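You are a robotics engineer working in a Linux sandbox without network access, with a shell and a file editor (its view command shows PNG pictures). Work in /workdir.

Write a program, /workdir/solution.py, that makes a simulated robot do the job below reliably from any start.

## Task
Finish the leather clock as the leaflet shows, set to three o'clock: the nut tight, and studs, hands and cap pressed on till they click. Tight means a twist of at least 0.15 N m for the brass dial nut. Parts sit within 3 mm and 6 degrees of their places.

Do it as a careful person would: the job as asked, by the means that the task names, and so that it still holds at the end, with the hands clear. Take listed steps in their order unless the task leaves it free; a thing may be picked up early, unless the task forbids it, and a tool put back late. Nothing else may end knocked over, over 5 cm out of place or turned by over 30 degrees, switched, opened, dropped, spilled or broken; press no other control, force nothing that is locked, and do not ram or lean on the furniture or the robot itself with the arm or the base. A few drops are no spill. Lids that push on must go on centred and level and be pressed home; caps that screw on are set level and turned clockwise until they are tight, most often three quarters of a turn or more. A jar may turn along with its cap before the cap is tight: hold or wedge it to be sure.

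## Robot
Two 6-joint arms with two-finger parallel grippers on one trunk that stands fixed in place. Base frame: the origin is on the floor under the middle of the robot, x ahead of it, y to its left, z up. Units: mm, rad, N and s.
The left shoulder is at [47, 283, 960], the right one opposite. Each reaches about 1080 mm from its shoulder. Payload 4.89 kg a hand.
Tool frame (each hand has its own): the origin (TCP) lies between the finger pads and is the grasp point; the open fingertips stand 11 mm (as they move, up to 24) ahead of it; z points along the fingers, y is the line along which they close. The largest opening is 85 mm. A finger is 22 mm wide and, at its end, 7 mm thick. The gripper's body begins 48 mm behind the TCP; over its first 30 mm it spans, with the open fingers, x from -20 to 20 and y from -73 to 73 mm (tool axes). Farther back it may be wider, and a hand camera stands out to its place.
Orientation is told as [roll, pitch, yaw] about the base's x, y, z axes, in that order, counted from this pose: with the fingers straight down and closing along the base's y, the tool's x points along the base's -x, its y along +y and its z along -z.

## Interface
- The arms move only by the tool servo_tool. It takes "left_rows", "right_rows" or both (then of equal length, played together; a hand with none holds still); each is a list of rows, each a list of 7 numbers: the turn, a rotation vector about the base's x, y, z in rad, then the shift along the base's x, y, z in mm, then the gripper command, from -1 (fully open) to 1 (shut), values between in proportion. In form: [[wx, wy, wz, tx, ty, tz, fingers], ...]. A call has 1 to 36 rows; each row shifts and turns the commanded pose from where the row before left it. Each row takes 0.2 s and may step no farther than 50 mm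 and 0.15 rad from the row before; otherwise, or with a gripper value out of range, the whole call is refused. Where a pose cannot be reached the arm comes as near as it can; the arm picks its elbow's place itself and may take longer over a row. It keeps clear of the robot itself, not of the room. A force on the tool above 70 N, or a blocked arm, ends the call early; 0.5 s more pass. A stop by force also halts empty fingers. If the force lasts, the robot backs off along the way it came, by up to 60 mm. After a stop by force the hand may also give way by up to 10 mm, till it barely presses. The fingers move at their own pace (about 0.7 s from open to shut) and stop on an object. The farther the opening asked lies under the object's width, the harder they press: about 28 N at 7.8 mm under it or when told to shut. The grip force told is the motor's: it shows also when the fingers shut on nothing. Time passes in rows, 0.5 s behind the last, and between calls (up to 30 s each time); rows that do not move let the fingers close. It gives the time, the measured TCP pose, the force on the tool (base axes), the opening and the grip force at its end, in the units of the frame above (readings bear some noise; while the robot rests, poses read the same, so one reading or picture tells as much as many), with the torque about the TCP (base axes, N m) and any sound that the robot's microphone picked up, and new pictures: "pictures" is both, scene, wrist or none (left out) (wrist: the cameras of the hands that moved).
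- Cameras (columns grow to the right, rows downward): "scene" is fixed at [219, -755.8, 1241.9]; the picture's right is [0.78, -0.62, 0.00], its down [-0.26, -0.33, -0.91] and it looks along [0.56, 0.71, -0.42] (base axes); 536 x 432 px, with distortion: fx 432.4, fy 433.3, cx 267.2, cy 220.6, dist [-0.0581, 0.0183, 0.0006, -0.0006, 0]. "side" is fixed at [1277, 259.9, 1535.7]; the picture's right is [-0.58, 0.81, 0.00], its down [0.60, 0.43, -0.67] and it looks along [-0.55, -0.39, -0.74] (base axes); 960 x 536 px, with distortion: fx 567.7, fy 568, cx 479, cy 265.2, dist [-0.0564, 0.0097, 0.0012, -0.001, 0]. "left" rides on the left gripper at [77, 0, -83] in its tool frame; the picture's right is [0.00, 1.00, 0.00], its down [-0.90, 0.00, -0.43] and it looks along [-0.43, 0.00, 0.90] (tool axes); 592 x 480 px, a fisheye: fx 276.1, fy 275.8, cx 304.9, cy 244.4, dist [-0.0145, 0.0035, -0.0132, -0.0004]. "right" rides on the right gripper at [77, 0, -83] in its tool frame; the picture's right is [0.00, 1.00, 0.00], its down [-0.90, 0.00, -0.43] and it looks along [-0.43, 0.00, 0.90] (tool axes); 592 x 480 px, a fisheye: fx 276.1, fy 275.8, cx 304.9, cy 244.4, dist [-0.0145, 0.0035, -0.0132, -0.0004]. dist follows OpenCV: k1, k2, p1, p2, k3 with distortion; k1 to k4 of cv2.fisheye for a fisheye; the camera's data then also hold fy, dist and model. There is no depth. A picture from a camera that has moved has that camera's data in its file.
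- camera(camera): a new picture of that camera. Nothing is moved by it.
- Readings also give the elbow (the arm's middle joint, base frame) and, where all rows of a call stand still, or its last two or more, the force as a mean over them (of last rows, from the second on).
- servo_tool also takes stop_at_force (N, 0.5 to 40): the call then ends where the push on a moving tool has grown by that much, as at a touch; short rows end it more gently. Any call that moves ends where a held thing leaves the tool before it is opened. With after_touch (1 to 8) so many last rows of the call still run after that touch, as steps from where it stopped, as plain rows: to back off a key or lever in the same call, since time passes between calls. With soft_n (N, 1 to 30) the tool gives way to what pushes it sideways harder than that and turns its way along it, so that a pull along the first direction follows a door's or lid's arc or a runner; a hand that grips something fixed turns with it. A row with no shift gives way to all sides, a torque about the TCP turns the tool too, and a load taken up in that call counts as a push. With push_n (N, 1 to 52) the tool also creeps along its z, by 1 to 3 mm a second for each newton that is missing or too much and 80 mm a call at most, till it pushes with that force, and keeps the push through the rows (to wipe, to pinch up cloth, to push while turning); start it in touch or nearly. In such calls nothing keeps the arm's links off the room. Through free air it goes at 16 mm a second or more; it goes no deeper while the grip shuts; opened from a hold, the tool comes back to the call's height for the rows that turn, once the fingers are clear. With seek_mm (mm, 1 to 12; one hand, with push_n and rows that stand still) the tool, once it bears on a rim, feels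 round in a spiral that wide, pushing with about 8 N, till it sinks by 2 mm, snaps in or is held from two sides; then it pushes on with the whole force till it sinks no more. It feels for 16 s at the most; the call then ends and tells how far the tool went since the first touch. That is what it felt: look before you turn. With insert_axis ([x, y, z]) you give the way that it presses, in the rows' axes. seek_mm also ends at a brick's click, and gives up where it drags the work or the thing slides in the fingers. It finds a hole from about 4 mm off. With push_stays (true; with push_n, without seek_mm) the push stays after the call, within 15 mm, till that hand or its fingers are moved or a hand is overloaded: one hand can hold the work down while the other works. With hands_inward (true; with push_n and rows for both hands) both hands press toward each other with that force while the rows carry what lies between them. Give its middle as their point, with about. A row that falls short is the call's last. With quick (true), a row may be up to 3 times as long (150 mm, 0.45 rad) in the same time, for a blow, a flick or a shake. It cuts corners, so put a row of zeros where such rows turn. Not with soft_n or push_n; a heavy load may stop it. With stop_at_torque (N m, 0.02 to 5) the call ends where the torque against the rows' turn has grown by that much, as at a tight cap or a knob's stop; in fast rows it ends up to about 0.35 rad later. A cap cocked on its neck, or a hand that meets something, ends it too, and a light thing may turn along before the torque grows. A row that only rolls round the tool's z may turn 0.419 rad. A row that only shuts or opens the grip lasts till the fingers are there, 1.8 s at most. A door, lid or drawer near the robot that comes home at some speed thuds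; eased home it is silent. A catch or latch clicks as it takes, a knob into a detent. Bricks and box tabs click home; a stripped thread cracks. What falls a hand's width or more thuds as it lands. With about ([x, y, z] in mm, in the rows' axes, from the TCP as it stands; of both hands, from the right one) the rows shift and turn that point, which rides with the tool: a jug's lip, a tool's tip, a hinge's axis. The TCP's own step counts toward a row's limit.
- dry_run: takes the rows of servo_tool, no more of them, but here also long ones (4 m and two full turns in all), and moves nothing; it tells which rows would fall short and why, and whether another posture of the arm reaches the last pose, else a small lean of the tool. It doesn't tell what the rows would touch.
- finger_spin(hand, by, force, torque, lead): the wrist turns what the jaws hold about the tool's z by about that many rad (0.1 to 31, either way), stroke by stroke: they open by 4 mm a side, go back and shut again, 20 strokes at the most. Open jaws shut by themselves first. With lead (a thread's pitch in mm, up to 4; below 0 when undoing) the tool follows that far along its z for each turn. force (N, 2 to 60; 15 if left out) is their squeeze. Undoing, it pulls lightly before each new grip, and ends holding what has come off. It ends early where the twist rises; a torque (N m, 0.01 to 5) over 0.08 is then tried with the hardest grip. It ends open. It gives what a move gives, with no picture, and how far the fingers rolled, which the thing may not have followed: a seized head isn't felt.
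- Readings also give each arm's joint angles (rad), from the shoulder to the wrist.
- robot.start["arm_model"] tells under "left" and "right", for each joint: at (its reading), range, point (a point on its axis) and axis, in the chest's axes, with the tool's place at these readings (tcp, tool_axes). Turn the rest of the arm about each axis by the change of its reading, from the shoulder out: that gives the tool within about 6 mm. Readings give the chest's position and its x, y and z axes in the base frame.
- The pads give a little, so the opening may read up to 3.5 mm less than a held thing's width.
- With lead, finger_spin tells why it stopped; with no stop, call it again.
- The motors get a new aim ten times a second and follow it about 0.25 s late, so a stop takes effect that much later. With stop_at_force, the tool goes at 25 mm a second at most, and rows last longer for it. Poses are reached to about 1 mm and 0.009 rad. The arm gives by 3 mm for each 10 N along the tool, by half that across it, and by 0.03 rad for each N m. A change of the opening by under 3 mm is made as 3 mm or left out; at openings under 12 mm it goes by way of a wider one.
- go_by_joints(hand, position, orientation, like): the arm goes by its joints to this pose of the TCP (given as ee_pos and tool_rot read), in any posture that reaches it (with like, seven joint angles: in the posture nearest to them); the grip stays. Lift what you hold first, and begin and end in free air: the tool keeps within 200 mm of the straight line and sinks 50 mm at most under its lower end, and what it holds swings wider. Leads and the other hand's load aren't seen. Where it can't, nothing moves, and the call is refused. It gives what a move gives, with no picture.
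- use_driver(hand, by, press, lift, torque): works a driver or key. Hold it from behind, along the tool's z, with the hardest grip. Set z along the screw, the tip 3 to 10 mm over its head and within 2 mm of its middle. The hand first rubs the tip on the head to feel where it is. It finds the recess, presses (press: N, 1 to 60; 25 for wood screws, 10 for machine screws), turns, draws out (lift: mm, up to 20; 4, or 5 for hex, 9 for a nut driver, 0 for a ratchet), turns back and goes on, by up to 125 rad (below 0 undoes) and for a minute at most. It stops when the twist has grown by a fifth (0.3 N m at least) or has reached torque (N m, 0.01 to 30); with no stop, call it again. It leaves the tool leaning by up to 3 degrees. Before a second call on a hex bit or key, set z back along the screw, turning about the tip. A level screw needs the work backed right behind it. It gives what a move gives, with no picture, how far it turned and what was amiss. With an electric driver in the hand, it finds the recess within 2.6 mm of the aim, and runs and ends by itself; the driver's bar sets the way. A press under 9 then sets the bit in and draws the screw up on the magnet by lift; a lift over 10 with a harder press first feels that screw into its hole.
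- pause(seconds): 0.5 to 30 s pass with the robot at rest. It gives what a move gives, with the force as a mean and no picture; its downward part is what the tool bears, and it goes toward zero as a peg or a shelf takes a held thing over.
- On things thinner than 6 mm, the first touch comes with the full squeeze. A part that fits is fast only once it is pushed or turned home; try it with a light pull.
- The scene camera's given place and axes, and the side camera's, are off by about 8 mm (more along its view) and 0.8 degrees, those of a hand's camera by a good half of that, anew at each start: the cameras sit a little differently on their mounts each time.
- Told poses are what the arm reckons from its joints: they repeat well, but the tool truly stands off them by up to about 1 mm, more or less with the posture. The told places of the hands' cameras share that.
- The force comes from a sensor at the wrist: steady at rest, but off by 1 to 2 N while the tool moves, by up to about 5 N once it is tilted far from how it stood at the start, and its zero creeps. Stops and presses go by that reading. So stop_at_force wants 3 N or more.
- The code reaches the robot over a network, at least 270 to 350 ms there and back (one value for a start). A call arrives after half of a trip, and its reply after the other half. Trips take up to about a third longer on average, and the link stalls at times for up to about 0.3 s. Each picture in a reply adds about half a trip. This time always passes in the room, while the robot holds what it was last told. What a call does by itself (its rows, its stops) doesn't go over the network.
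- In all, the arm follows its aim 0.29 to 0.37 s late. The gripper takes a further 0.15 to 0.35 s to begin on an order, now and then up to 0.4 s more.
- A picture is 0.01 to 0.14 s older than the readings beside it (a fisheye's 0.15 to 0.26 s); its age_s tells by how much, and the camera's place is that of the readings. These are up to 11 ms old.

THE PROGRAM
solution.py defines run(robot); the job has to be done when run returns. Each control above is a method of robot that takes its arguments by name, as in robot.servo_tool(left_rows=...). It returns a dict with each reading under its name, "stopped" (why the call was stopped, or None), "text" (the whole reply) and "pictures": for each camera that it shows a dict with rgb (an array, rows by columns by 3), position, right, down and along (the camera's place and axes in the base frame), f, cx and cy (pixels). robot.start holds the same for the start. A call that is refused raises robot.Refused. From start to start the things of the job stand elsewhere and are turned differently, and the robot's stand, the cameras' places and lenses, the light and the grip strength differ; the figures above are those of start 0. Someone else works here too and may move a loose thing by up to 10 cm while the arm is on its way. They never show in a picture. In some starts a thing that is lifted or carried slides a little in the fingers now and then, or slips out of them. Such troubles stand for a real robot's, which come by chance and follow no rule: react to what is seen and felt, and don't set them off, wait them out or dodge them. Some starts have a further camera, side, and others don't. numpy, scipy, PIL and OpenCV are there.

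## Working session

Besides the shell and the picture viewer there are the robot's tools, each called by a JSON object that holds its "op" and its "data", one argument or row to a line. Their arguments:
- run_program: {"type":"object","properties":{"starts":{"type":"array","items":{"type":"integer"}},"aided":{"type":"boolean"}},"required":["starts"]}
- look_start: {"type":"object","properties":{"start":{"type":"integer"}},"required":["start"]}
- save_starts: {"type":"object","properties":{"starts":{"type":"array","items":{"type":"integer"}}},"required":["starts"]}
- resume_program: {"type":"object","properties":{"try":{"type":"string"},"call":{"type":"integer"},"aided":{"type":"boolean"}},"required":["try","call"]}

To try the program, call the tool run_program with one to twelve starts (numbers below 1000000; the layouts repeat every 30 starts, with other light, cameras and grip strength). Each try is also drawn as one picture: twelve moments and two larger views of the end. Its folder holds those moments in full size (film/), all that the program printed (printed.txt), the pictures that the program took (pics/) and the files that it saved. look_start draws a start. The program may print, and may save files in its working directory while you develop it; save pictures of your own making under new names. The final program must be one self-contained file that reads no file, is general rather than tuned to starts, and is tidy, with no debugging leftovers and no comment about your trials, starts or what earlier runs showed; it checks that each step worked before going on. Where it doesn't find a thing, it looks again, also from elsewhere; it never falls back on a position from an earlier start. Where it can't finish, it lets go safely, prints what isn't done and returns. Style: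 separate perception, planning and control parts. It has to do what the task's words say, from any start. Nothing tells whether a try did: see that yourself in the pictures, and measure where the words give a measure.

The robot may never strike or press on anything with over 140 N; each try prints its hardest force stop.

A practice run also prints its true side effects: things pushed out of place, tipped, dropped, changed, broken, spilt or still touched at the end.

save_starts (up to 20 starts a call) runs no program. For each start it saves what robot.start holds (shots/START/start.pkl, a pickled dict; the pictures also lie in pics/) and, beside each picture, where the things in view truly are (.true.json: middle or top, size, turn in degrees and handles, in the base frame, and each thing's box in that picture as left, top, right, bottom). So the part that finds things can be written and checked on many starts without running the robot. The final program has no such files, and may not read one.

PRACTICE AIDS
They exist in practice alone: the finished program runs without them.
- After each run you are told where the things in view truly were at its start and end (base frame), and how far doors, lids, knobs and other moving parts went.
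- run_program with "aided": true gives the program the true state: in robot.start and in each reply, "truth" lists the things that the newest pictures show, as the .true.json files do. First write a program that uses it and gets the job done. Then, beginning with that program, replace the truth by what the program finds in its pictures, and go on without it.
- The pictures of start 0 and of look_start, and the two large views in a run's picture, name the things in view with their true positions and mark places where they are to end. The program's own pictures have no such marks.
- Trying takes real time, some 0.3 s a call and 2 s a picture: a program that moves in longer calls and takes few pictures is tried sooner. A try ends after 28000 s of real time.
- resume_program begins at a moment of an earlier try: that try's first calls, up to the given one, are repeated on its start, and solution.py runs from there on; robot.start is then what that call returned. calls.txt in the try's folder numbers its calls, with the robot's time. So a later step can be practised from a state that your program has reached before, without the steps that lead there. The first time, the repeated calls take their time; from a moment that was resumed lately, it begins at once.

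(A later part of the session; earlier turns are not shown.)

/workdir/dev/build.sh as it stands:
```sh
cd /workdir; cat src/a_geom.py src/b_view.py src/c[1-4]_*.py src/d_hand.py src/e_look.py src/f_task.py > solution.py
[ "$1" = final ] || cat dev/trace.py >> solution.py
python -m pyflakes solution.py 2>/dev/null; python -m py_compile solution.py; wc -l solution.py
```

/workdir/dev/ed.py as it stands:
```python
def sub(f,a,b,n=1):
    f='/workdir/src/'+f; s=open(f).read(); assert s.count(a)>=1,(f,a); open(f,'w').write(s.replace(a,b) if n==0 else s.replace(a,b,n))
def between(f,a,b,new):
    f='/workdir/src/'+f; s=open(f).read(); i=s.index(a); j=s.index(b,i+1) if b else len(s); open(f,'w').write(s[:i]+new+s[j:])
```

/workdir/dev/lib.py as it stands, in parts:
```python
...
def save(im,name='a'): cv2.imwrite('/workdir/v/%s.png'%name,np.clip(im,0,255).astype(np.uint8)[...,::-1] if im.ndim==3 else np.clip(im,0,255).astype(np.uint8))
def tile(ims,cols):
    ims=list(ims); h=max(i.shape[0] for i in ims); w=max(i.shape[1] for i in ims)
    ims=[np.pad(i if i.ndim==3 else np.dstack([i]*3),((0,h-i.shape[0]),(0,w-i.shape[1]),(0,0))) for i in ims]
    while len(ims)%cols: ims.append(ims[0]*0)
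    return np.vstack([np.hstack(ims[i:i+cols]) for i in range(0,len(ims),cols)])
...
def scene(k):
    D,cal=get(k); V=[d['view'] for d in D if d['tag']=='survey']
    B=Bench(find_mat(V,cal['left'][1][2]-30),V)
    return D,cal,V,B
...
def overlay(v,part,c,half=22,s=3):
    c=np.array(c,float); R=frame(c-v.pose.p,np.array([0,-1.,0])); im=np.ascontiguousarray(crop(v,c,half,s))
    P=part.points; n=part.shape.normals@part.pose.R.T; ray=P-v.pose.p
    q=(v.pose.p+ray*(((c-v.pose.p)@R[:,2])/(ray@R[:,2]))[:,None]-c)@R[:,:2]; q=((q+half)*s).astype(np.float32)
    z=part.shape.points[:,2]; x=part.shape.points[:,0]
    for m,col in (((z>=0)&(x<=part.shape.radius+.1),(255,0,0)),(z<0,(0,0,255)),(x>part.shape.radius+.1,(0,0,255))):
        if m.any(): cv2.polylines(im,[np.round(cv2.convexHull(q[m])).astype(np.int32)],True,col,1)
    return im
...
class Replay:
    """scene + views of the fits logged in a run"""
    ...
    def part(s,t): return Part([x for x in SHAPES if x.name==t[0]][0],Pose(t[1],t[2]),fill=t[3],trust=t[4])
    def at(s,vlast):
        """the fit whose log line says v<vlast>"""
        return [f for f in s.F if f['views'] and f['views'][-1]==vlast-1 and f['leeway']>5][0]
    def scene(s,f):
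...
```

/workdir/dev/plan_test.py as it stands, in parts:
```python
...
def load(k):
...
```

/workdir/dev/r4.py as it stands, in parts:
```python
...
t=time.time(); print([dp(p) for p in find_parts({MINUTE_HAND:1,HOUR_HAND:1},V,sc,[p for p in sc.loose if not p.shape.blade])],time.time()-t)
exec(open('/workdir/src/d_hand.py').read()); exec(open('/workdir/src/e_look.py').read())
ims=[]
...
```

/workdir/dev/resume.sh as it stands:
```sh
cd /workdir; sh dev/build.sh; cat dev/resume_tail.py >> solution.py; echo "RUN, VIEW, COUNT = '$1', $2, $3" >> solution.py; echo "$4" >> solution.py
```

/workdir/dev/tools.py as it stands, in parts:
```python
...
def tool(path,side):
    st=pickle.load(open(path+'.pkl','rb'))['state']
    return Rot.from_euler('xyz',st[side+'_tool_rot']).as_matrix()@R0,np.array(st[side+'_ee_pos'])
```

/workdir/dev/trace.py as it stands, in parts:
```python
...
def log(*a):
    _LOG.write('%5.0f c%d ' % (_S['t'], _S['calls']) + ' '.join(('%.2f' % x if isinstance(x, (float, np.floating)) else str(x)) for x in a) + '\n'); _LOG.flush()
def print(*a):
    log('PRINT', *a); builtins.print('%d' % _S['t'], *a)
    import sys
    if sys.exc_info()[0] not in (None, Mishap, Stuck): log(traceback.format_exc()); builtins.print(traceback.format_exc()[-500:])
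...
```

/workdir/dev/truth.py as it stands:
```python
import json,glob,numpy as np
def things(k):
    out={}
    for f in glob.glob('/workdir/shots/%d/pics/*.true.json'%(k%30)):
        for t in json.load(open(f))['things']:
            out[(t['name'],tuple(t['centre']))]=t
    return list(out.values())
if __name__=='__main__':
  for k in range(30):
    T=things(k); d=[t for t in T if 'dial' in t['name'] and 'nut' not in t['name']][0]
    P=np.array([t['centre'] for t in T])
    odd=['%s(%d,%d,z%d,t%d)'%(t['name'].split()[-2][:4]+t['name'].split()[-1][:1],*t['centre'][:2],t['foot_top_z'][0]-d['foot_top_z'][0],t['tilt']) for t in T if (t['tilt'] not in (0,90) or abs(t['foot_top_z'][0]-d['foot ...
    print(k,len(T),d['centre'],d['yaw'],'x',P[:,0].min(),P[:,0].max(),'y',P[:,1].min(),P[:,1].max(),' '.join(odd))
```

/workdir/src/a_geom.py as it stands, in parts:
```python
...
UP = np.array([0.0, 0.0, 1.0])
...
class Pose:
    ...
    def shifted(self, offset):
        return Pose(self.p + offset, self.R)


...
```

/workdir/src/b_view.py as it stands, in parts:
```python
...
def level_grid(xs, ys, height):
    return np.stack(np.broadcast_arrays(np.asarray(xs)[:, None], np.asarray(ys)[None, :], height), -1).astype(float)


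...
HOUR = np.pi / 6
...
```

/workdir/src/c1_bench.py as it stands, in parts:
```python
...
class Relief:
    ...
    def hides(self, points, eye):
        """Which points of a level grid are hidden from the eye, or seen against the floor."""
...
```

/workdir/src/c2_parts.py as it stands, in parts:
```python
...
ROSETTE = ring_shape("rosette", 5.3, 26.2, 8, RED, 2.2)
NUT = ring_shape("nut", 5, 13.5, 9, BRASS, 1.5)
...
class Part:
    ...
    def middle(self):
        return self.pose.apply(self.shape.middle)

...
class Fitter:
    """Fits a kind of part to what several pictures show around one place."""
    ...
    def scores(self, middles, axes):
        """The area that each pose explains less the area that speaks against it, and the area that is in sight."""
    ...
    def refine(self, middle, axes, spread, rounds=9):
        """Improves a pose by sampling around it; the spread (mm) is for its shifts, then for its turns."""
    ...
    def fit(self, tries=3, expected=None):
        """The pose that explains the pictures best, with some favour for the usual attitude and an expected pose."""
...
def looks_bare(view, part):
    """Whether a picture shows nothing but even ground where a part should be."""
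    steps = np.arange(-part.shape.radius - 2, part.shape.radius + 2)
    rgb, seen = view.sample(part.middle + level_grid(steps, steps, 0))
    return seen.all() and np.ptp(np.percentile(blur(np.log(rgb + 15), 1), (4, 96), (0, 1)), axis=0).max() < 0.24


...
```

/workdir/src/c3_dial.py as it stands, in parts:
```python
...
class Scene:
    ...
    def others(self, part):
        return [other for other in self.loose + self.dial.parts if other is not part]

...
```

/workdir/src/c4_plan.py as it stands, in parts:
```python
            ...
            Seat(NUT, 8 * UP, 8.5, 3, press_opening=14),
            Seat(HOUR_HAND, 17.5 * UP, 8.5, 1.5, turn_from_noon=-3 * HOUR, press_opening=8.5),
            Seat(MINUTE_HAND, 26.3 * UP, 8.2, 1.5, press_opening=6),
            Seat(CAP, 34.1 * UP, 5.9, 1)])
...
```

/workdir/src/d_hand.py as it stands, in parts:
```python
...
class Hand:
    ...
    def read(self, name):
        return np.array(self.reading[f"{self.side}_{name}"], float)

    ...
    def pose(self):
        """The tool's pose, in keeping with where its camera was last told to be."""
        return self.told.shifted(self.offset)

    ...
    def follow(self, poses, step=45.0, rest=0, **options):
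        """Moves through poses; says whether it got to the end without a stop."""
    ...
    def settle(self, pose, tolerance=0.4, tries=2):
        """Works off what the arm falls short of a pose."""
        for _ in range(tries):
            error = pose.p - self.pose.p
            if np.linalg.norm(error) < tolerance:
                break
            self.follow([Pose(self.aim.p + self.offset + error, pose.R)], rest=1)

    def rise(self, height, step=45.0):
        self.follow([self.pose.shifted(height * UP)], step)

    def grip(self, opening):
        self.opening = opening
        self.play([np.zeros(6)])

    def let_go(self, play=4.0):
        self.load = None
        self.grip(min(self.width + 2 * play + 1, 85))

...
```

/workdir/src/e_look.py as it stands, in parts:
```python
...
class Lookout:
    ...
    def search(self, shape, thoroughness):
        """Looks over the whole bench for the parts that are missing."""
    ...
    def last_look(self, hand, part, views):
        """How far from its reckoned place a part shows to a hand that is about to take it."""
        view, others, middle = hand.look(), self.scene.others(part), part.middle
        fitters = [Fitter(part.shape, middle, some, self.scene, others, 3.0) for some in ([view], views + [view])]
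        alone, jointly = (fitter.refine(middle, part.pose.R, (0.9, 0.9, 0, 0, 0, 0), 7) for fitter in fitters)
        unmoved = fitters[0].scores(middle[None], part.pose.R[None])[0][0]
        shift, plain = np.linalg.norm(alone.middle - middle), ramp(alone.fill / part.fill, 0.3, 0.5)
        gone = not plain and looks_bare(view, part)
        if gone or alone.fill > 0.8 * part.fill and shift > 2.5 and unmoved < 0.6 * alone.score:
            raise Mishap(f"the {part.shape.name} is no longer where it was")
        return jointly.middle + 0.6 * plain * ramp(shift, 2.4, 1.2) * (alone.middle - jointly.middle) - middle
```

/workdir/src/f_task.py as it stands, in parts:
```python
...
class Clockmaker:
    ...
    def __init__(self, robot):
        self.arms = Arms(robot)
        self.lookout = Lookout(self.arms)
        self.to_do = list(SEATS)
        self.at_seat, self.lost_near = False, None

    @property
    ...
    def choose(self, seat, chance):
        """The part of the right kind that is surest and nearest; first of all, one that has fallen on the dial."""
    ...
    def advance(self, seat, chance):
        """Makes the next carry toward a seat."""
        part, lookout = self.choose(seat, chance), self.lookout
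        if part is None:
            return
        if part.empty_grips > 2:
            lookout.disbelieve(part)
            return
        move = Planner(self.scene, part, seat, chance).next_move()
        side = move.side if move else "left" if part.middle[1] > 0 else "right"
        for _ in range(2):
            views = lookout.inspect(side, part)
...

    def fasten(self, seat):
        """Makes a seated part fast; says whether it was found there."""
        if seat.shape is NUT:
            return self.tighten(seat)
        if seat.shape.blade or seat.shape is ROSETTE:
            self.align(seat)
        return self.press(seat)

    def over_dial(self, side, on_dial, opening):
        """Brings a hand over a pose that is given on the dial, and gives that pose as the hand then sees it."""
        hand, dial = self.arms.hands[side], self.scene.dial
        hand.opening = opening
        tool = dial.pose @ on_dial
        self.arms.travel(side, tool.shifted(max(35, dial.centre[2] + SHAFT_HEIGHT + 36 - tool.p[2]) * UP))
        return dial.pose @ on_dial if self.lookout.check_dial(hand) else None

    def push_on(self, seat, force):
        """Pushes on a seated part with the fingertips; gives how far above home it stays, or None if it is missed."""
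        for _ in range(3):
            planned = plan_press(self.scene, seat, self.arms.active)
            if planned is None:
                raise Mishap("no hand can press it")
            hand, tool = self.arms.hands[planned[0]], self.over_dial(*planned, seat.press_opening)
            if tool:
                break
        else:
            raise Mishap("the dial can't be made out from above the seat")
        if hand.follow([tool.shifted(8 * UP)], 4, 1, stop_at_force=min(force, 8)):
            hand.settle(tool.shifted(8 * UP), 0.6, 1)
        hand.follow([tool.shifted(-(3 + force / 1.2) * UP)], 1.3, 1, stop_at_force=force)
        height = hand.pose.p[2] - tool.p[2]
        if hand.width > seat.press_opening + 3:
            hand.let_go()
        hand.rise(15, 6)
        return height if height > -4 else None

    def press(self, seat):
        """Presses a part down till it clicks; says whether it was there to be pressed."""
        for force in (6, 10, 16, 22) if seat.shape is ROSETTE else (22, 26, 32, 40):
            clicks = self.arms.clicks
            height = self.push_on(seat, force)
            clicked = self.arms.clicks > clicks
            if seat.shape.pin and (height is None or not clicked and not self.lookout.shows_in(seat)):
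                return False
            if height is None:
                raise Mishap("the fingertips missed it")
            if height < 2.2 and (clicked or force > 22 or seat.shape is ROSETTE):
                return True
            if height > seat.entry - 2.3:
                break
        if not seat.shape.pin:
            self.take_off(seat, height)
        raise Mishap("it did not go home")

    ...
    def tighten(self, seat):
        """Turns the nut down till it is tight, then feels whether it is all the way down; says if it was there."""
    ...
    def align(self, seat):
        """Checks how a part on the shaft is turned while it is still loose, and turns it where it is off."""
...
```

View /workdir/v/a.png

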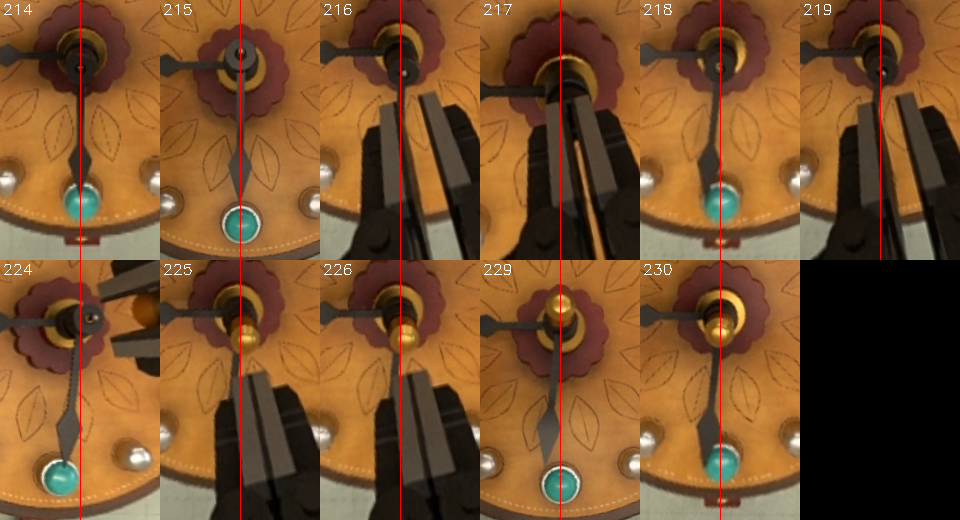

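```bash
cd /workdir; cat > /tmp/e4.py <<'E'
import pickle,glob,re
D=pickle.load(open('/workdir/runs/032_start139/views.pkl','rb'))
print([(n,D[n]['width']) for n in (208,216,217,218,219,225,226)])
for f in sorted(glob.glob('/workdir/runs/0[23]*/log.txt')):
    if f<'/workdir/runs/023': continue
    s=open(f).read()
    out=[]
    for name in ('hour hand','minute hand','cap'):
        m=re.search(r'SEAT %s(.*?)(SEAT|END)'%name,s,re.S)
        if m: out.append(name[:3]+' '+' '.join(('S' if 'snap' in l else 'LEFT' if 'held thing' in l else 'fd' if 'find_dial' in l else l.split()[3]+':'+l.split()[-1]) for l in m[1].split('\n') if re.search('pushed|snap|held thing',l)))
    print(f.split('/')[3],' | '.join(out))
E
python /tmp/e4.py | cut -c1-170
```

```text
[(208, 8.7), (216, 7.2), (217, 2.3), (218, 84.7), (219, 6.8), (225, 0.0), (226, 0.0)]
023_start0 hou S 22:0.10 | min S 22:-0.64 | cap S 22:0.06
023_start1 
023_start11 hou S 22:-0.11 | min S 22:-0.20 | cap S 22:0.04
023_start12 hou S 22:0.36 | min S 22:0.13 6:0.07 22:0.11 26:0.07 6:0.24 22:0.40 26:0.18 6:0.01 22:0.10 26:0.06 6:0.03 22:0.15 26:0.22 6:-0.06 22:0.16 26:0.08 6:0.27 22:0.
023_start19 hou S 22:-0.36 | min S 22:-0.60 | cap S 22:1.13
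023_start2 hou S 22:0.24 | min S 22:0.27 | cap S 22:0.26
023_start4 
023_start7 hou S 22:0.30 | min S 22:-0.24 | cap S 22:0.22
025_start31 hou S 22:0.35 | min S 22:0.32 | cap S 22:1.71 26:1.80
025_start34 hou S 22:0.19 | min S 22:-0.61 | cap S 22:0.99 26:1.40
025_start35 hou S 22:0.07 | min S 22:-0.24 | cap S 22:0.34
025_start42 hou S 22:-0.62 | min 22:0.42 S 26:-0.22 | cap S 22:-0.15
025_start50 
025_start52 
025_start56 
025_start57 hou S 22:-0.20 | min S 22:-0.45 | cap S 22:-0.40
026_start63 hou S 22:0.69 | min S 22:-0.79 | cap LEFT LEFT LEFT LEFT 6:None 6:None 6:None
026_start66 hou S 22:-1.33 | min 22:None
026_start69 hou S 22:-0.30 | min S 22:-0.83 | cap S 22:1.27 26:1.23
026_start70 hou S 22:0.19 | min S 22:-0.70 | cap S 22:1.05 26:0.87
026_start73 hou S 22:0.16 | min S 22:-0.18 | cap S 22:0.08
026_start74 hou S 22:-1.02 | min S 22:-1.17 | cap S 22:-1.00
026_start75 hou S 22:-0.33 | min S 22:-0.88 | cap S 22:-0.05
026_start76 
027_start106 hou S 22:-0.14 | min S 22:-0.17 | cap S 22:0.36
027_start77 hou S 22:-1.15 | min S 22:-1.20 | cap S 22:-0.88
027_start80 hou S 22:0.10 | min S 22:0.02 | cap S 22:1.21 26:1.56
027_start81 hou S 22:-0.92 | min S 22:-0.27 | cap S 22:-0.25
027_start82 hou S 22:-0.04 | min 22:0.57 S 26:-0.04 | cap S 22:0.54
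027_start93 hou S 22:0.33 | min S 22:0.09 | cap S 22:1.28 26:1.30
027_start96 hou S 22:-0.27 | min S 22:-0.45 | cap S 22:-0.17
027_start99 hou S 22:-0.42 | min S 22:-0.62 | cap S 22:-0.44
028_start65 hou S 22:-0.18 | min S 22:-0.91 | cap S 22:-0.42
028_start83 hou LEFT 22:0.91 S 26:-0.42 | min S 22:-1.09 | cap 6:None S 22:-0.15
028_start84 hou S 22:-0.20 | min S 22:0.68 | cap S 22:-0.02
028_start85 
028_start86 hou S 22:-0.14 | min S 22:-0.50 | cap S 22:0.22
028_start87 hou S 22:0.10 | min S 22:-0.23 | cap S 22:1.38 26:1.56
028_start88 hou S 22:-0.40 | min S 22:-0.47 | cap S 22:-0.24
028_start89 hou 6:None S 22:-0.37 | min 
029_start89 min LEFT 22:0.51 S 26:-0.76 | cap S 22:-0.26
030_start89 min S 22:-0.85
031_start89 min 6:None S 22:-0.51
032_start113 hou S 22:-0.03 | min S 22:-0.61 | cap S 22:1.55 26:1.73
032_start114 hou S 22:-0.84 | min S 22:-1.06 | cap S 22:-0.87
032_start115 hou S 22:-0.35 | min S 22:0.16 | cap S 22:1.50 26:1.31
032_start119 hou S 22:-0.15 | min S 22:-0.85 | cap S 22:0.95 26:1.18
032_start120 hou S 22:0.12 | min S 22:-0.04 | cap S 22:1.44 26:1.64
032_start124 hou S 22:-0.51 | min S 22:-0.75 | cap S 22:-0.56
032_start131 hou S 22:0.18 | min S 22:-0.36 | cap S 22:0.30
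032_start139 hou S 22:-0.12 | min 22:0.76 S 26:-0.49 | cap S 22:1.03 26:1.34
```

```bash
cd /workdir; cat > /tmp/e5.py <<'E'
import pickle,glob,re
for f in sorted(glob.glob('/workdir/runs/0[23]*/log.txt')):
    if f<'/workdir/runs/027': continue
    s=open(f).read(); D=pickle.load(open(f.replace('log.txt','views.pkl'),'rb')); out=[]
    for name in ('hour hand','minute hand'):
        m=re.search(r'SEAT %s(.*?)(SEAT|END)'%name,s,re.S)
        if not m: continue
        t=re.findall(r'turn error \S+ v(\d+)',m[1])
        if not t: continue
        n=int(t[-1]); k=len(re.findall('pushed 2',m[1]))
        out.append('%s %s %s'%(name[:3],[D[i]['width'] for i in range(n,min(n+k,len(D)))],'BAD' if k>1 else ''))
    print(f.split('/')[3],' | '.join(out))
E
python /tmp/e5.py
```

```text
027_start106 hou [8.3]  | min [6.5] 
027_start77 hou [7.7]  | min [5.2] 
027_start80 hou [8.0]  | min [6.4] 
027_start81 hou [8.1]  | min [6.3] 
027_start82 hou [9.1]  | min [7.3, 2.3] BAD
027_start93 hou [8.5]  | min [6.8] 
027_start96 hou [8.7]  | min [6.5] 
027_start99 hou [8.5]  | min [6.8] 
028_start65 hou [7.6]  | min [5.3] 
028_start83 hou [9.5, 7.9] BAD | min [6.8] 
028_start84 hou [8.6]  | min [5.1] 
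028_start85 
028_start86 hou [8.8]  | min [6.0] 
028_start87 hou [8.4]  | min [6.7] 
028_start88 hou [9.2]  | min [6.8] 
028_start89 hou [8.8] 
029_start89 min [7.2, 6.0] BAD
030_start89 min [7.2] 
031_start89 min [6.4] 
032_start113 hou [8.9]  | min [5.5] 
032_start114 hou [8.4]  | min [6.4] 
032_start115 hou [8.4]  | min [5.6] 
032_start119 hou [8.7]  | min [6.4] 
032_start120 hou [8.7]  | min [5.7] 
032_start124 hou [9.6]  | min [6.0] 
032_start131 hou [8.2]  | min [6.1] 
032_start139 hou [8.7]  | min [7.2, 2.3] BAD
```

```bash
cd /workdir; grep -B3 -A3 "no longer" runs/032_start120/log.txt runs/032_start113/log.txt| cut -d- -f2- | cut -c1-180; grep -B3 -A4 "did not close\|met some" runs/032_start{120,119,139,115}/log.txt | cut -d/ -f3 | cut -c8-190
```

```text
 1241 c489   move left cost 4.72 risk 0 el 65 lean 59 w 0.00 0.00 pull [10.3 -3.4  0. ]
 1274 c502   fit round stud [991.1  75.  744.2] tilt 69 b-106 fill 0.69 merit 102 moved 0.6 truth d[0.8 1.4 0.2] tilt 90 v142
 1274 c502   move left cost 7.05 risk 5.81 el 68 lean 77 w 14.00 22.00 rest [735.5  84.3 752.8] tilt 69 
runs/032_start120/log.txt: 1284 c505 PRINT round stud at 8 o'clock: the round stud is no longer where it was; trying again
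 1287 c507   find_dial [789.8 -97.2 773.5] 0.20 v144
 1305 c513   fit round stud [868.8 247.5 751.7] tilt 90 b162 fill 0.98 merit 145 moved 0.4 truth d[ 0.4 -0.3  0.3] tilt 90 v147
 1305 c513   move left cost 3.04 risk 0.15 el 90 lean 90 w 16 24.00 rest [734.  160.3 750.3] tilt 49 
-
 1404 c552 SEAT round stud at 10 o'clock real 1125 MB 373 366
 1417 c558   fit round stud [991.8  76.6 743.2] tilt 90 b-101 fill 0.65 merit 83 moved 2.0 truth d[ 0.4 -0.5 -0.2] tilt 90 v157
 1417 c558   move left cost 5.15 risk 3.96 el 70 lean 89 w 22.00 30.00 rest [735.7  84.9 753.5] tilt 90 
runs/032_start120/log.txt: 1428 c561 PRINT round stud at 10 o'clock: the round stud is no longer where it was; trying again
 1431 c563   find_dial [790.2 -97.4 773.5] 0.19 v159
 1446 c569   fit round stud [991.8  76.7 743.2] tilt 90 b-100 fill 0.82 merit 113 moved 0.2 truth d[ 0.5 -0.7 -0.2] tilt 90 v162
 1446 c569   move left cost 6.48 risk 5.27 el 69 lean 87 w 22.00 30.00 rest [734.5  79.1 753.5] tilt 90 
runs/032_start120/log.txt: 1456 c572 PRINT round stud at 10 o'clock: the round stud is no longer where it was; trying again
 1460 c574   find_dial [790.  -97.5 773.5] 0.20 v164
 1478 c581   fit round stud [ 954.4 -450.4  751.7] tilt 90 b-44 fill 0.71 merit 105 moved 0.1 truth d[-1.5 -1.4  0.3] tilt 90 v167
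 1478 c581   move right cost 2.12 risk 0.91 el 83 lean 86 w 20.00 28.00 rest [ 728.5 -432.8  753.5] tilt 90 
-
 1637 c636 SEAT round stud at 11 o'clock real 1291 MB 373 367
 1658 c643   fit round stud [991.9  76.8 743.2] tilt 90 b-101 fill 0.66 merit 84 moved 0.1 truth d[ 0.3 -0.7 -0.2] tilt 90 v181
 1658 c643   move left cost 4.41 risk 3.23 el 69 lean 85 w 22.00 30.00 rest [735.7  84.9 753.5] tilt 90 
runs/032_start120/log.txt: 1670 c646 PRINT round stud at 11 o'clock: the round stud is no longer where it was; trying again
 1673 c648   find_dial [790.3 -97.3 773.5] 0.14 v183
 1686 c654   fit round stud [991.7  76.6 743.2] tilt 90 b-103 fill 0.81 merit 111 moved 0.2 truth d[ 0.3 -0.5 -0.2] tilt 90 v186
 1686 c654   move left cost 5.00 risk 3.69 el 70 lean 89 w 22.00 30.00 rest [735.8 159.7 753.5] tilt 90 
runs/032_start120/log.txt: 1697 c657 PRINT round stud at 11 o'clock: the round stud is no longer where it was; trying again
 1701 c659   find_dial [790.  -97.3 773.5] 0.18 v188
 1714 c665   fit round stud [991.8  76.7 743.2] tilt 90 b-102 fill 0.81 merit 111 moved 0.1 truth d[ 0.3 -0.6 -0.2] tilt 90 v191
 1714 c665   move left cost 6.63 risk 5.30 el 71 lean 96 w 22.00 26.00 rest [735.7 159.8 753.5] tilt 90 
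-
 1348 c519 SEAT round stud at 10 o'clock real 1048 MB 373 373
 1370 c526   fit round stud [687.1 272.4 750.9] tilt 90 b-24 fill 0.82 merit 116 moved 0.3 truth d[-0.5 -0.1  1.1] tilt 90 v140
 1370 c526   move left cost 2.49 risk 0.12 el 79 lean 80 w 16 24.00 rest [701.5 299.  749.5] tilt 49 
runs/032_start113/log.txt: 1382 c529 PRINT round stud at 10 o'clock: the round stud is no longer where it was; trying again
 1386 c531   find_dial [855.5 -32.7 772.7] 95.37 v142
 1403 c537   fit round stud [695.8 274.6 750.9] tilt 127 b108 fill -0.79 merit 0 moved 8.9 truth d[86.2 22.4 -1.4] tilt 90 v145
 1416 c545   found 1 v149
-  363 c152   fit pyramid stud [ 751.7 -457.5  758.2] tilt 0 b16 fill 0.91 merit 381 moved 0.4 truth d[-1.7 -1.5 -0. ] tilt 0 v56
-  363 c152   move right cost 0.05 risk 0.05 el 89 lean 0 w 18 26.00 seat 
-  369 c155   last look [ 0.2 -0.   0. ] offset [ 1.2  1.  -0.4] v57
:  379 c160 PRINT pyramid stud at 6 o'clock: the fingers did not close on it as they should; trying again
-  383 c162   find_dial [791.5 -96.1 773.5] 0.01 v58
-  396 c168   fit pyramid stud [654.6  98.6 758.2] tilt 0 b29 fill 1.05 merit 442 moved 2.0 truth d[-1.6 -1.6 -0. ] tilt 0 v61
-  396 c168   move right cost 0.27 risk 0.27 el 89 lean 0 w 18 26.00 seat 
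-  401 c171   last look [ 0.2 -0.4  0. ] offset [ 0.9  1.1 -0.3] v62

- 1669 c576   fit rosette [761.3  87.9 748. ] tilt 0 b-11 fill 0.89 merit 2070 moved 1.2 truth d[-1.3  0.1  0. ] tilt 0 v148
- 1669 c576   move right cost 0.86 risk 0.64 el 89 lean 0 w 52.40 60.40 seat 
- 1678 c579   last look [ 0.5 -0.2  0. ] offset [ 1.2  0.  -0.1] v149
: 1693 c585 PRINT rosette: the fingers did not close on it as they should; trying again
- 1696 c587   find_dial [ 757.5 -142.5  773.8] 272.97 v150
- 1710 c593   fit rosette [775.   98.2 773.1] tilt 100 b89 fill -1.00 merit 0 moved 30.4 truth d[-25.   88.8 -25.1] tilt 0 v153
- 1723 c601   found 1 v157
- 1723 c601       rosette [751.7 187.  748. ] tilt 0 b0 fill 0.86 merit 2087 truth d[-1.7  0.   0. ] tilt 0

-  934 c357   move right cost 7.64 risk 6.23 el 67 lean 80 w 14.00 22.00 rest [ 720.1 -169.9  753.3] tilt 90 
-  945 c360   last look [ 0. -0.  0.] offset [-0.3  1.1 -0.4] v105
-  954 c364    stopped servo_tool stopped in row 1 (right hand): the held thing left the tool; the commanded pose is now the measured one
:  957 c366 PRINT round stud at 4 o'clock: the fingers did not close on it as they should; trying again
-  960 c368   find_dial [790.    7.4 773.2] 0.03 v106
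-  982 c375   fit round stud [940.6 143.5 751.5] tilt 90 b-104 fill 0.80 merit 114 moved 3.3 truth d[ 0.4 -0.3  0.5] tilt 90 v109
-  982 c375   move left cost 6.32 risk 3.48 el 75 lean 90 w 16 24.00 rest [712.7 258.  750. ] tilt 49 
-  999 c378   last look [0.4 0.4 0. ] offset [-0.2 -0.3  0.3] v110

- 1597 c598   fit round stud [992.6 -49.7 742.3] tilt 136 b-76 fill 1.10 merit 120 moved 2.6 truth d[ 0.1 -0.9 -0.2] tilt 130 v159
- 1597 c598   move right cost 6.09 risk 4.66 el 67 lean 126 w 20.00 28.00 rest [ 718.  -170.2  757.7] tilt 136 
- 1608 c601   last look [0.2 0.1 0. ] offset [-0.3  1.  -0.2] v160
: 1619 c606 PRINT round stud at 11 o'clock: the fingers did not close on it as they should; trying again
- 1622 c608   find_dial [790.1   7.5 773.2] 360.10 v161
- 1636 c614   fit round stud [994.  -47.  741.5] tilt 162 b71 fill 1.26 merit 250 moved 3.1 truth d[ 0.4 -0.9 -0.4] tilt 166 v164
- 1636 c614   move right cost 5.35 risk 3.94 el 66 lean 156 w 18.00 26.00 rest [ 716.7 -172.6  757.7] tilt 162 
- 1643 c617   last look [ 0.1 -0.   0. ] offset [-0.1  0.7 -0. ] v165

- 1088 c398   move left cost 5.66 risk 3.05 el 75 lean 70 w 16 20.00 rest [729.6 192.8 749.8] tilt 49 
- 1106 c401   last look [0. 0. 0.] offset [-0.1 -0.   0.4] v113
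- 1113 c404     follow 5 err [-0.1 -0.2  4.9] tool [-0.   1.1 -4.8] dF [ 0.7  0.  -0.2] STOP
: 1115 c405 PRINT round stud at 7 o'clock: the fingers met something; trying again
- 1118 c407   find_dial [797.2  -6.8 773. ] 358.77 v114
- 1142 c414   fit round stud [621.5 -36.3 742.8] tilt 90 b-83 fill 1.20 merit 180 moved 1.0 truth d[-0.  -1.7  0.2] tilt 90 v117
- 1142 c414   move right cost 5.41 risk 2.43 el 75 lean 90 w 16 24.00 rest [ 726.8 -330.8  749.8] tilt 49 
- 1158 c417   last look [-0.2  0.1  0. ] offset [0.4 0.9 0. ] v118
```

```bash
cd /workdir; cat > /tmp/e6.py <<'E'
exec(open('/workdir/dev/lib.py').read())
rp=Replay('032_start120'); ims=[]
for n in (142,157,162,181,186,191):
    f=rp.at(n); sc,part,views=rp.scene(f); fit=rp.part(f['fit']); part.pose,part.fill=fit.pose,fit.fill
    view=rp.view(n); others=sc.others(part); middle=part.middle
    F=Fitter(part.shape,middle,[view],sc,others,3.0); alone=F.refine(middle,part.pose.R,(0.9,0.9,0,0,0,0),7); un=F.scores(middle[None],part.pose.R[None])
    print(n,'alone',alone.score,alone.fill,'part fill',part.fill,'shift',alone.middle-middle,'unmoved',un,'bare',looks_bare(view,part),'eye',view.pose.p-middle, 'hidden',sc.screen.hides(part.middle+level_grid((-5,0,5),(-5,0,5),0),view.pose.p).mean())
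    ims.append(overlay(view,part,middle,35,3.5))
save(tile(ims,6))
E
python /tmp/e6.py
```

```text
142 alone 1.1328175347239815 0.07973458174542097 part fill 0.6878836551419534 shift [-2.62 -1.25  0.  ] unmoved (array([-29.01]), array([29.44])) bare True eye [-121.91   35.22  120.66] hidden 1.0
157 alone 0.018385356012307775 0.001832894984048566 part fill 0.653136977541729 shift [2.42 1.11 0.  ] unmoved (array([0.]), array([0.])) bare True eye [-122.73    6.31  119.69] hidden 1.0
162 alone 0.35064343529959635 0.033849188137600565 part fill 0.8166207805045993 shift [ 3.2  -0.67  0.  ] unmoved (array([0.]), array([0.])) bare True eye [-120.25   -1.33  116.9 ] hidden 1.0
181 alone 1.9859959979769934 0.17918526123024317 part fill 0.6592709156878395 shift [ 4.68 -2.51  0.  ] unmoved (array([0.]), array([0.])) bare True eye [-124.29   -4.62  115.53] hidden 1.0
186 alone 0.008630638283854637 0.0008607890823904427 part fill 0.8079813185920607 shift [1.7  0.08 0.  ] unmoved (array([0.]), array([0.])) bare True eye [-120.31   11.54  121.26] hidden 1.0
191 alone 4.1118311010625614 0.39294891529951304 part fill 0.8088877905878418 shift [0.42 0.8  0.  ] unmoved (array([3.21]), array([0.16])) bare False eye [-117.16   29.06  127.45] hidden 1.0
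```

View /workdir/v/a.png

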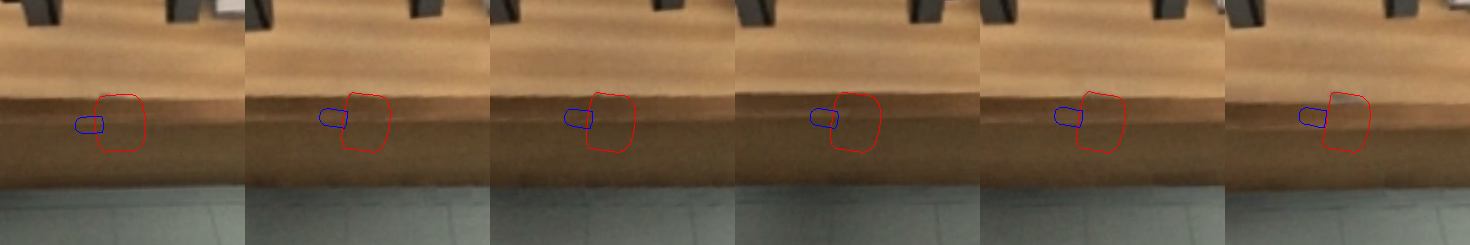

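```bash
cd /workdir; python - <<'E'
exec(open('/workdir/dev/ed.py').read())
sub('e_look.py','gone = not plain and looks_bare(view, part)','gone = not plain and not self.scene.screen.hides(middle, view.pose.p) and looks_bare(view, part)')
sub('c4_plan.py','turn_from_noon=-3 * HOUR, press_opening=8.5)','turn_from_noon=-3 * HOUR, press_opening=9.5)')
sub('c4_plan.py','8.2, 1.5, press_opening=6)','8.2, 1.5, press_opening=7)')
between('f_task.py','        if hand.follow([tool.shifted(8 * UP)], 4, 1, stop_at_force=min(force, 8)):','        hand.rise(15, 6)','''        hand.relax()
        if hand.follow([tool.shifted(8 * UP)], 4, 1, stop_at_force=min(force, 8)):
            hand.settle(tool.shifted(8 * UP), 0.6, 1)
        width = hand.width
        hand.follow([tool.shifted(-(3 + force / 1.2) * UP)], 1.3, 1, stop_at_force=force)
        height = hand.pose.p[2] - tool.p[2]
        if not -1 < hand.width - width < 3:
            hand.let_go()
''')
sub('d_hand.py','''    def let_go(self, play=4.0):''','''    def relax(self):
        """Asks for the opening that the fingers have; fingers that stand wider than asked would squeeze at a touch."""
        for _ in range(2):
            if self.opening > 0 and self.width > self.opening + 0.6:
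                self.grip(self.width)

    def let_go(self, play=4.0):''')
between('f_task.py','    def fasten(self, seat):','    def over_dial','''    def fasten(self, seat):
        """Makes a seated part fast; says whether it was found there."""
        return self.tighten(seat) if seat.shape is NUT else self.press(seat)

''')
between('f_task.py','    def press(self, seat):','            if seat.shape.pin and (height','''    def press(self, seat):
        """Presses a part down till it clicks; says whether it was there to be pressed."""
        for force in (6, 10, 16, 22) if seat.shape is ROSETTE else (22, 26, 32, 40):
            if (seat.shape.blade or seat.shape is ROSETTE) and self.arms.clicks == self.earlier_clicks:
                self.align(seat)
            height = self.push_on(seat, force)
            clicked = self.arms.clicks > self.earlier_clicks
''')
sub('f_task.py','if height < 2.2 and (clicked or force > 22 or seat.shape is ROSETTE):','if height < (3 if clicked else 2.2) and (clicked or force > 22 or seat.shape is ROSETTE):')
sub('f_task.py','self.at_seat, self.lost_near = False, None\n','self.at_seat, self.lost_near, self.earlier_clicks = False, None, 0\n')
sub('f_task.py','''        part, lookout = self.choose(seat, chance), self.lookout
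''','''        part, lookout, self.earlier_clicks = self.choose(seat, chance), self.lookout, self.arms.clicks
''')
E
grep -n "def press" -A22 src/f_task.py; grep -h "SEAT hour" -A22 runs/03[2]*/log.txt runs/02[78]*/log.txt | grep -A1 "in at" | grep -c snap;  grep -h -B3 -A2 "heard snap" runs/032*/log.txt runs/02[78]*/log.txt | grep -B1 -A3 "in at" | head -30 | cut -c1-150
```

```text
287:    def press(self, seat):
288-        """Presses a part down till it clicks; says whether it was there to be pressed."""
289-        for force in (6, 10, 16, 22) if seat.shape is ROSETTE else (22, 26, 32, 40):
290-            if (seat.shape.blade or seat.shape is ROSETTE) and self.arms.clicks == self.earlier_clicks:
291-                self.align(seat)
292-            height = self.push_on(seat, force)
293-            clicked = self.arms.clicks > self.earlier_clicks
294-            if seat.shape.pin and (height is None or not clicked and not self.lookout.shows_in(seat)):
295-                return False
296-            if height is None:
297-                raise Mishap("the fingertips missed it")
298-            if height < (3 if clicked else 2.2) and (clicked or force > 22 or seat.shape is ROSETTE):
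299-                return True
300-            if height > seat.entry - 2.3:
301-                break
302-        if not seat.shape.pin:
303-            self.take_off(seat, height)
304-        raise Mishap("it did not go home")
305-
306-    def take_off(self, seat, height):
307-        turned = self.lookout.pointing(seat) if seat.shape.blade else 0
308-        hand = self.grip_on_shaft(seat, height, turned, 0)
309-        if hand.width < seat.shape.radius:
0
  237 c94   hole [-0.5 -0.1  0. ]
  243 c96   in at [-0.2 -0.   1.6] tool [ 0.2 -0.1 -0. ] gap 2.03 pecks 0 w 21.50 v42
  257 c103    heard snap
  257 c103     follow 22 err [ 0.2 -0.5 20. ] tool [ -0.3  -0.4 -20. ] dF [-1.2  0.1  3.2] STOP
  259 c104   pushed 22 height -1.31
--
  302 c120   hole [-0.1  0.   0. ]
  308 c122   in at [0.4 0.5 2.9] tool [ 0.4 -0.5  0.1] gap 2.44 pecks 0 w 18.10 v48
  322 c126     follow  err [-1.3 -2.2  1.1] tool [ 1.3 -2.2 -1.1] dF [-0.4  0.2 -0.2] 
  338 c132    heard snap
  338 c132     follow 22 err [-0.2 -0.2 20.6] tool [ -5.6  -0.1 -19.9] dF [-0.7 -1.1  2.1] STOP
--
  464 c180   hole [-0.4 -0.6  0. ]
  473 c184   in at [ 0.4 -0.   1.5] tool [-0.4 -0.   0. ] gap 1.80 pecks 0 w 18.10 v62
  488 c192    heard snap
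  488 c192     follow 22 err [ 0.3 -0.2 21.1] tool [ -0.1  -0.3 -21.1] dF [-1.3 -0.5  3.8] STOP
  489 c193   pushed 22 height -0.27
--
  527 c208   hole [ 0.2 -0.3  0. ]
  536 c212   in at [0.4 0.3 2.2] tool [-0.3 -0.4  0. ] gap 1.80 pecks 0 w 18.10 v68
  552 c219    heard snap
  552 c219     follow 22 err [ 0.   0.1 21.1] tool [ -0.    0.1 -21.1] dF [-1.  -1.2  2.4] STOP
  554 c220   pushed 22 height -0.27
--
  652 c253   hole [-0.6 -0.   0. ]
  661 c257   in at [ 0.1 -0.1  1.6] tool [-0.2 -0.1  0. ] gap 1.80 pecks 0 w 15.50 v78
  677 c265    heard snap
  677 c265     follow 22 err [ 0.4 -0.4 20.1] tool [ -3.5  -0.3 -19.8] dF [-0.3 -0.1  2.5] STOP
  679 c266   pushed 22 height -1.22
--
```

```bash
cd /workdir; python - <<'E'
exec(open('/workdir/dev/ed.py').read())
sub('f_task.py','''            if height < (3 if clicked else 2.2) and (clicked or force > 22 or seat.shape is ROSETTE):
''','''            firm_enough = force > 22 or seat.shape is ROSETTE
            if clicked and height < 3 or firm_enough and height < 2.2:
''')
E
sh dev/resume.sh 032_start139 223 0 "
def _w2(self):
    _work(self); self.scene.dial.fitted.append((CAP, SEATS[-1].pose)); self.scene.loose = []; self.lookout.redraw()
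    self.align(SEATS[-2]); self.lookout.pointing(SEATS[-2]); self.lookout.pointing(SEATS[-3]); self.lookout.find_dial()
Clockmaker.work = _w2
_S['v'] = 1
"
```

```text
2532 solution.py
```

{"op": "resume_program", "data": {
  "try": "032_start139",
  "call": 911,
  "aided": true
}}

```text
start 139: the program ran to its end; ended at 2683 s after 60 calls; force stops 0; side effects: none; picture: runs/033_start139/film.png
truly, at the start (base frame, mm): leather clock dial middle [801.0, 7.0, 778.0], turned -90.0 degrees; leather rosette middle [788.0, 390.0, 745.0], turned 50.0 degrees; turquoise stud middle [883.0, 370.0, 755.0], turned -27.0 degrees; round silver stud middle [781.0, 284.0, 752.0], turned 113.0 degrees; round silver stud middle [673.0, -306.0, 752.0], turned -27.0 degrees; black pyramid stud middle [950.0, -294.0, 754.0], turned -105.0 degrees; round silver stud middle [649.0, 61.0, 752.0], turned 20.0 degrees; round silver stud middle [814.0, -142.0, 752.0], turned 20.0 degrees; black pyramid stud middle [822.0, 160.0, 754.0], turned -142.0 degrees; round silver stud middle [986.0, -48.0, 743.0], turned 3.0 degrees; round silver stud middle [939.0, 148.0, 752.0], turned -97.0 degrees; black pyramid stud middle [930.0, -147.0, 754.0], turned -85.0 degrees; round silver stud middle [659.0, 322.0, 752.0], turned -167.0 degrees; round silver stud middle [817.0, -350.0, 752.0], turned -167.0 degrees; brass dial nut middle [776.0, 233.0, 748.0], turned 16.0 degrees; short hour hand middle [760.0, -352.0, 748.0], turned -33.0 degrees
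truly, at the end (base frame, mm): leather clock dial middle [800.0, 7.0, 778.0], turned -89.0 degrees; leather rosette middle [789.0, 7.0, 777.0], turned -179.0 degrees; turquoise stud middle [875.0, 8.0, 776.0], turned -13.0 degrees; round silver stud middle [745.0, 81.0, 775.0], turned -106.0 degrees; round silver stud middle [715.0, -37.0, 775.0], turned -114.0 degrees; black pyramid stud middle [787.0, 93.0, 776.0], turned -88.0 degrees; round silver stud middle [864.0, -35.0, 775.0], turned 120.0 degrees; round silver stud middle [833.0, -67.0, 775.0], turned 153.0 degrees; black pyramid stud middle [790.0, -79.0, 776.0], turned 1.0 degrees; round silver stud middle [863.0, 51.0, 775.0], turned 157.0 degrees; round silver stud middle [714.0, 49.0, 775.0], turned -159.0 degrees; black pyramid stud middle [703.0, 5.0, 776.0], turned -89.0 degrees; round silver stud middle [747.0, -68.0, 775.0], turned 179.0 degrees; round silver stud middle [831.0, 82.0, 775.0], turned -110.0 degrees; brass dial nut middle [789.0, 7.0, 785.0], turned -36.0 degrees; short hour hand middle [789.0, -16.0, 795.0], turned -89.0 degrees
2678 The clock is finished and set to three o'clock.
```

```bash
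cd /workdir; cut -c1-150 runs/033_start139/log.txt | grep -v follow
```

```text
    0 c0 KNOWN 1 dial [788.4   7.8 773.2] 0.86 mat [625.    7.  743.2] -0.00 edge 584.99 real 1440
 2572 c5   turn error -6.00 v2
 2596 c17   turn error -6.50 v5
 2620 c29   turn error -6.00 v8
 2645 c41   turn error -6.00 v11
 2669 c53   turn error -6.00 v14
 2676 c57   turn error 0.00 v16
 2678 c59   find_dial [788.5   7.3 773.2] 1.00 v17
 2678 c59 PRINT The clock is finished and set to three o'clock.
 2683 c60 END real 1518
```

```bash
cd /workdir; python dev/wrap.py; sh dev/build.sh final && python dev/unused.py; sh dev/build.sh
```

```text
2433 solution.py
once ['run', '__matmul__', '__getitem__']
attr never read set()
2532 solution.py
```

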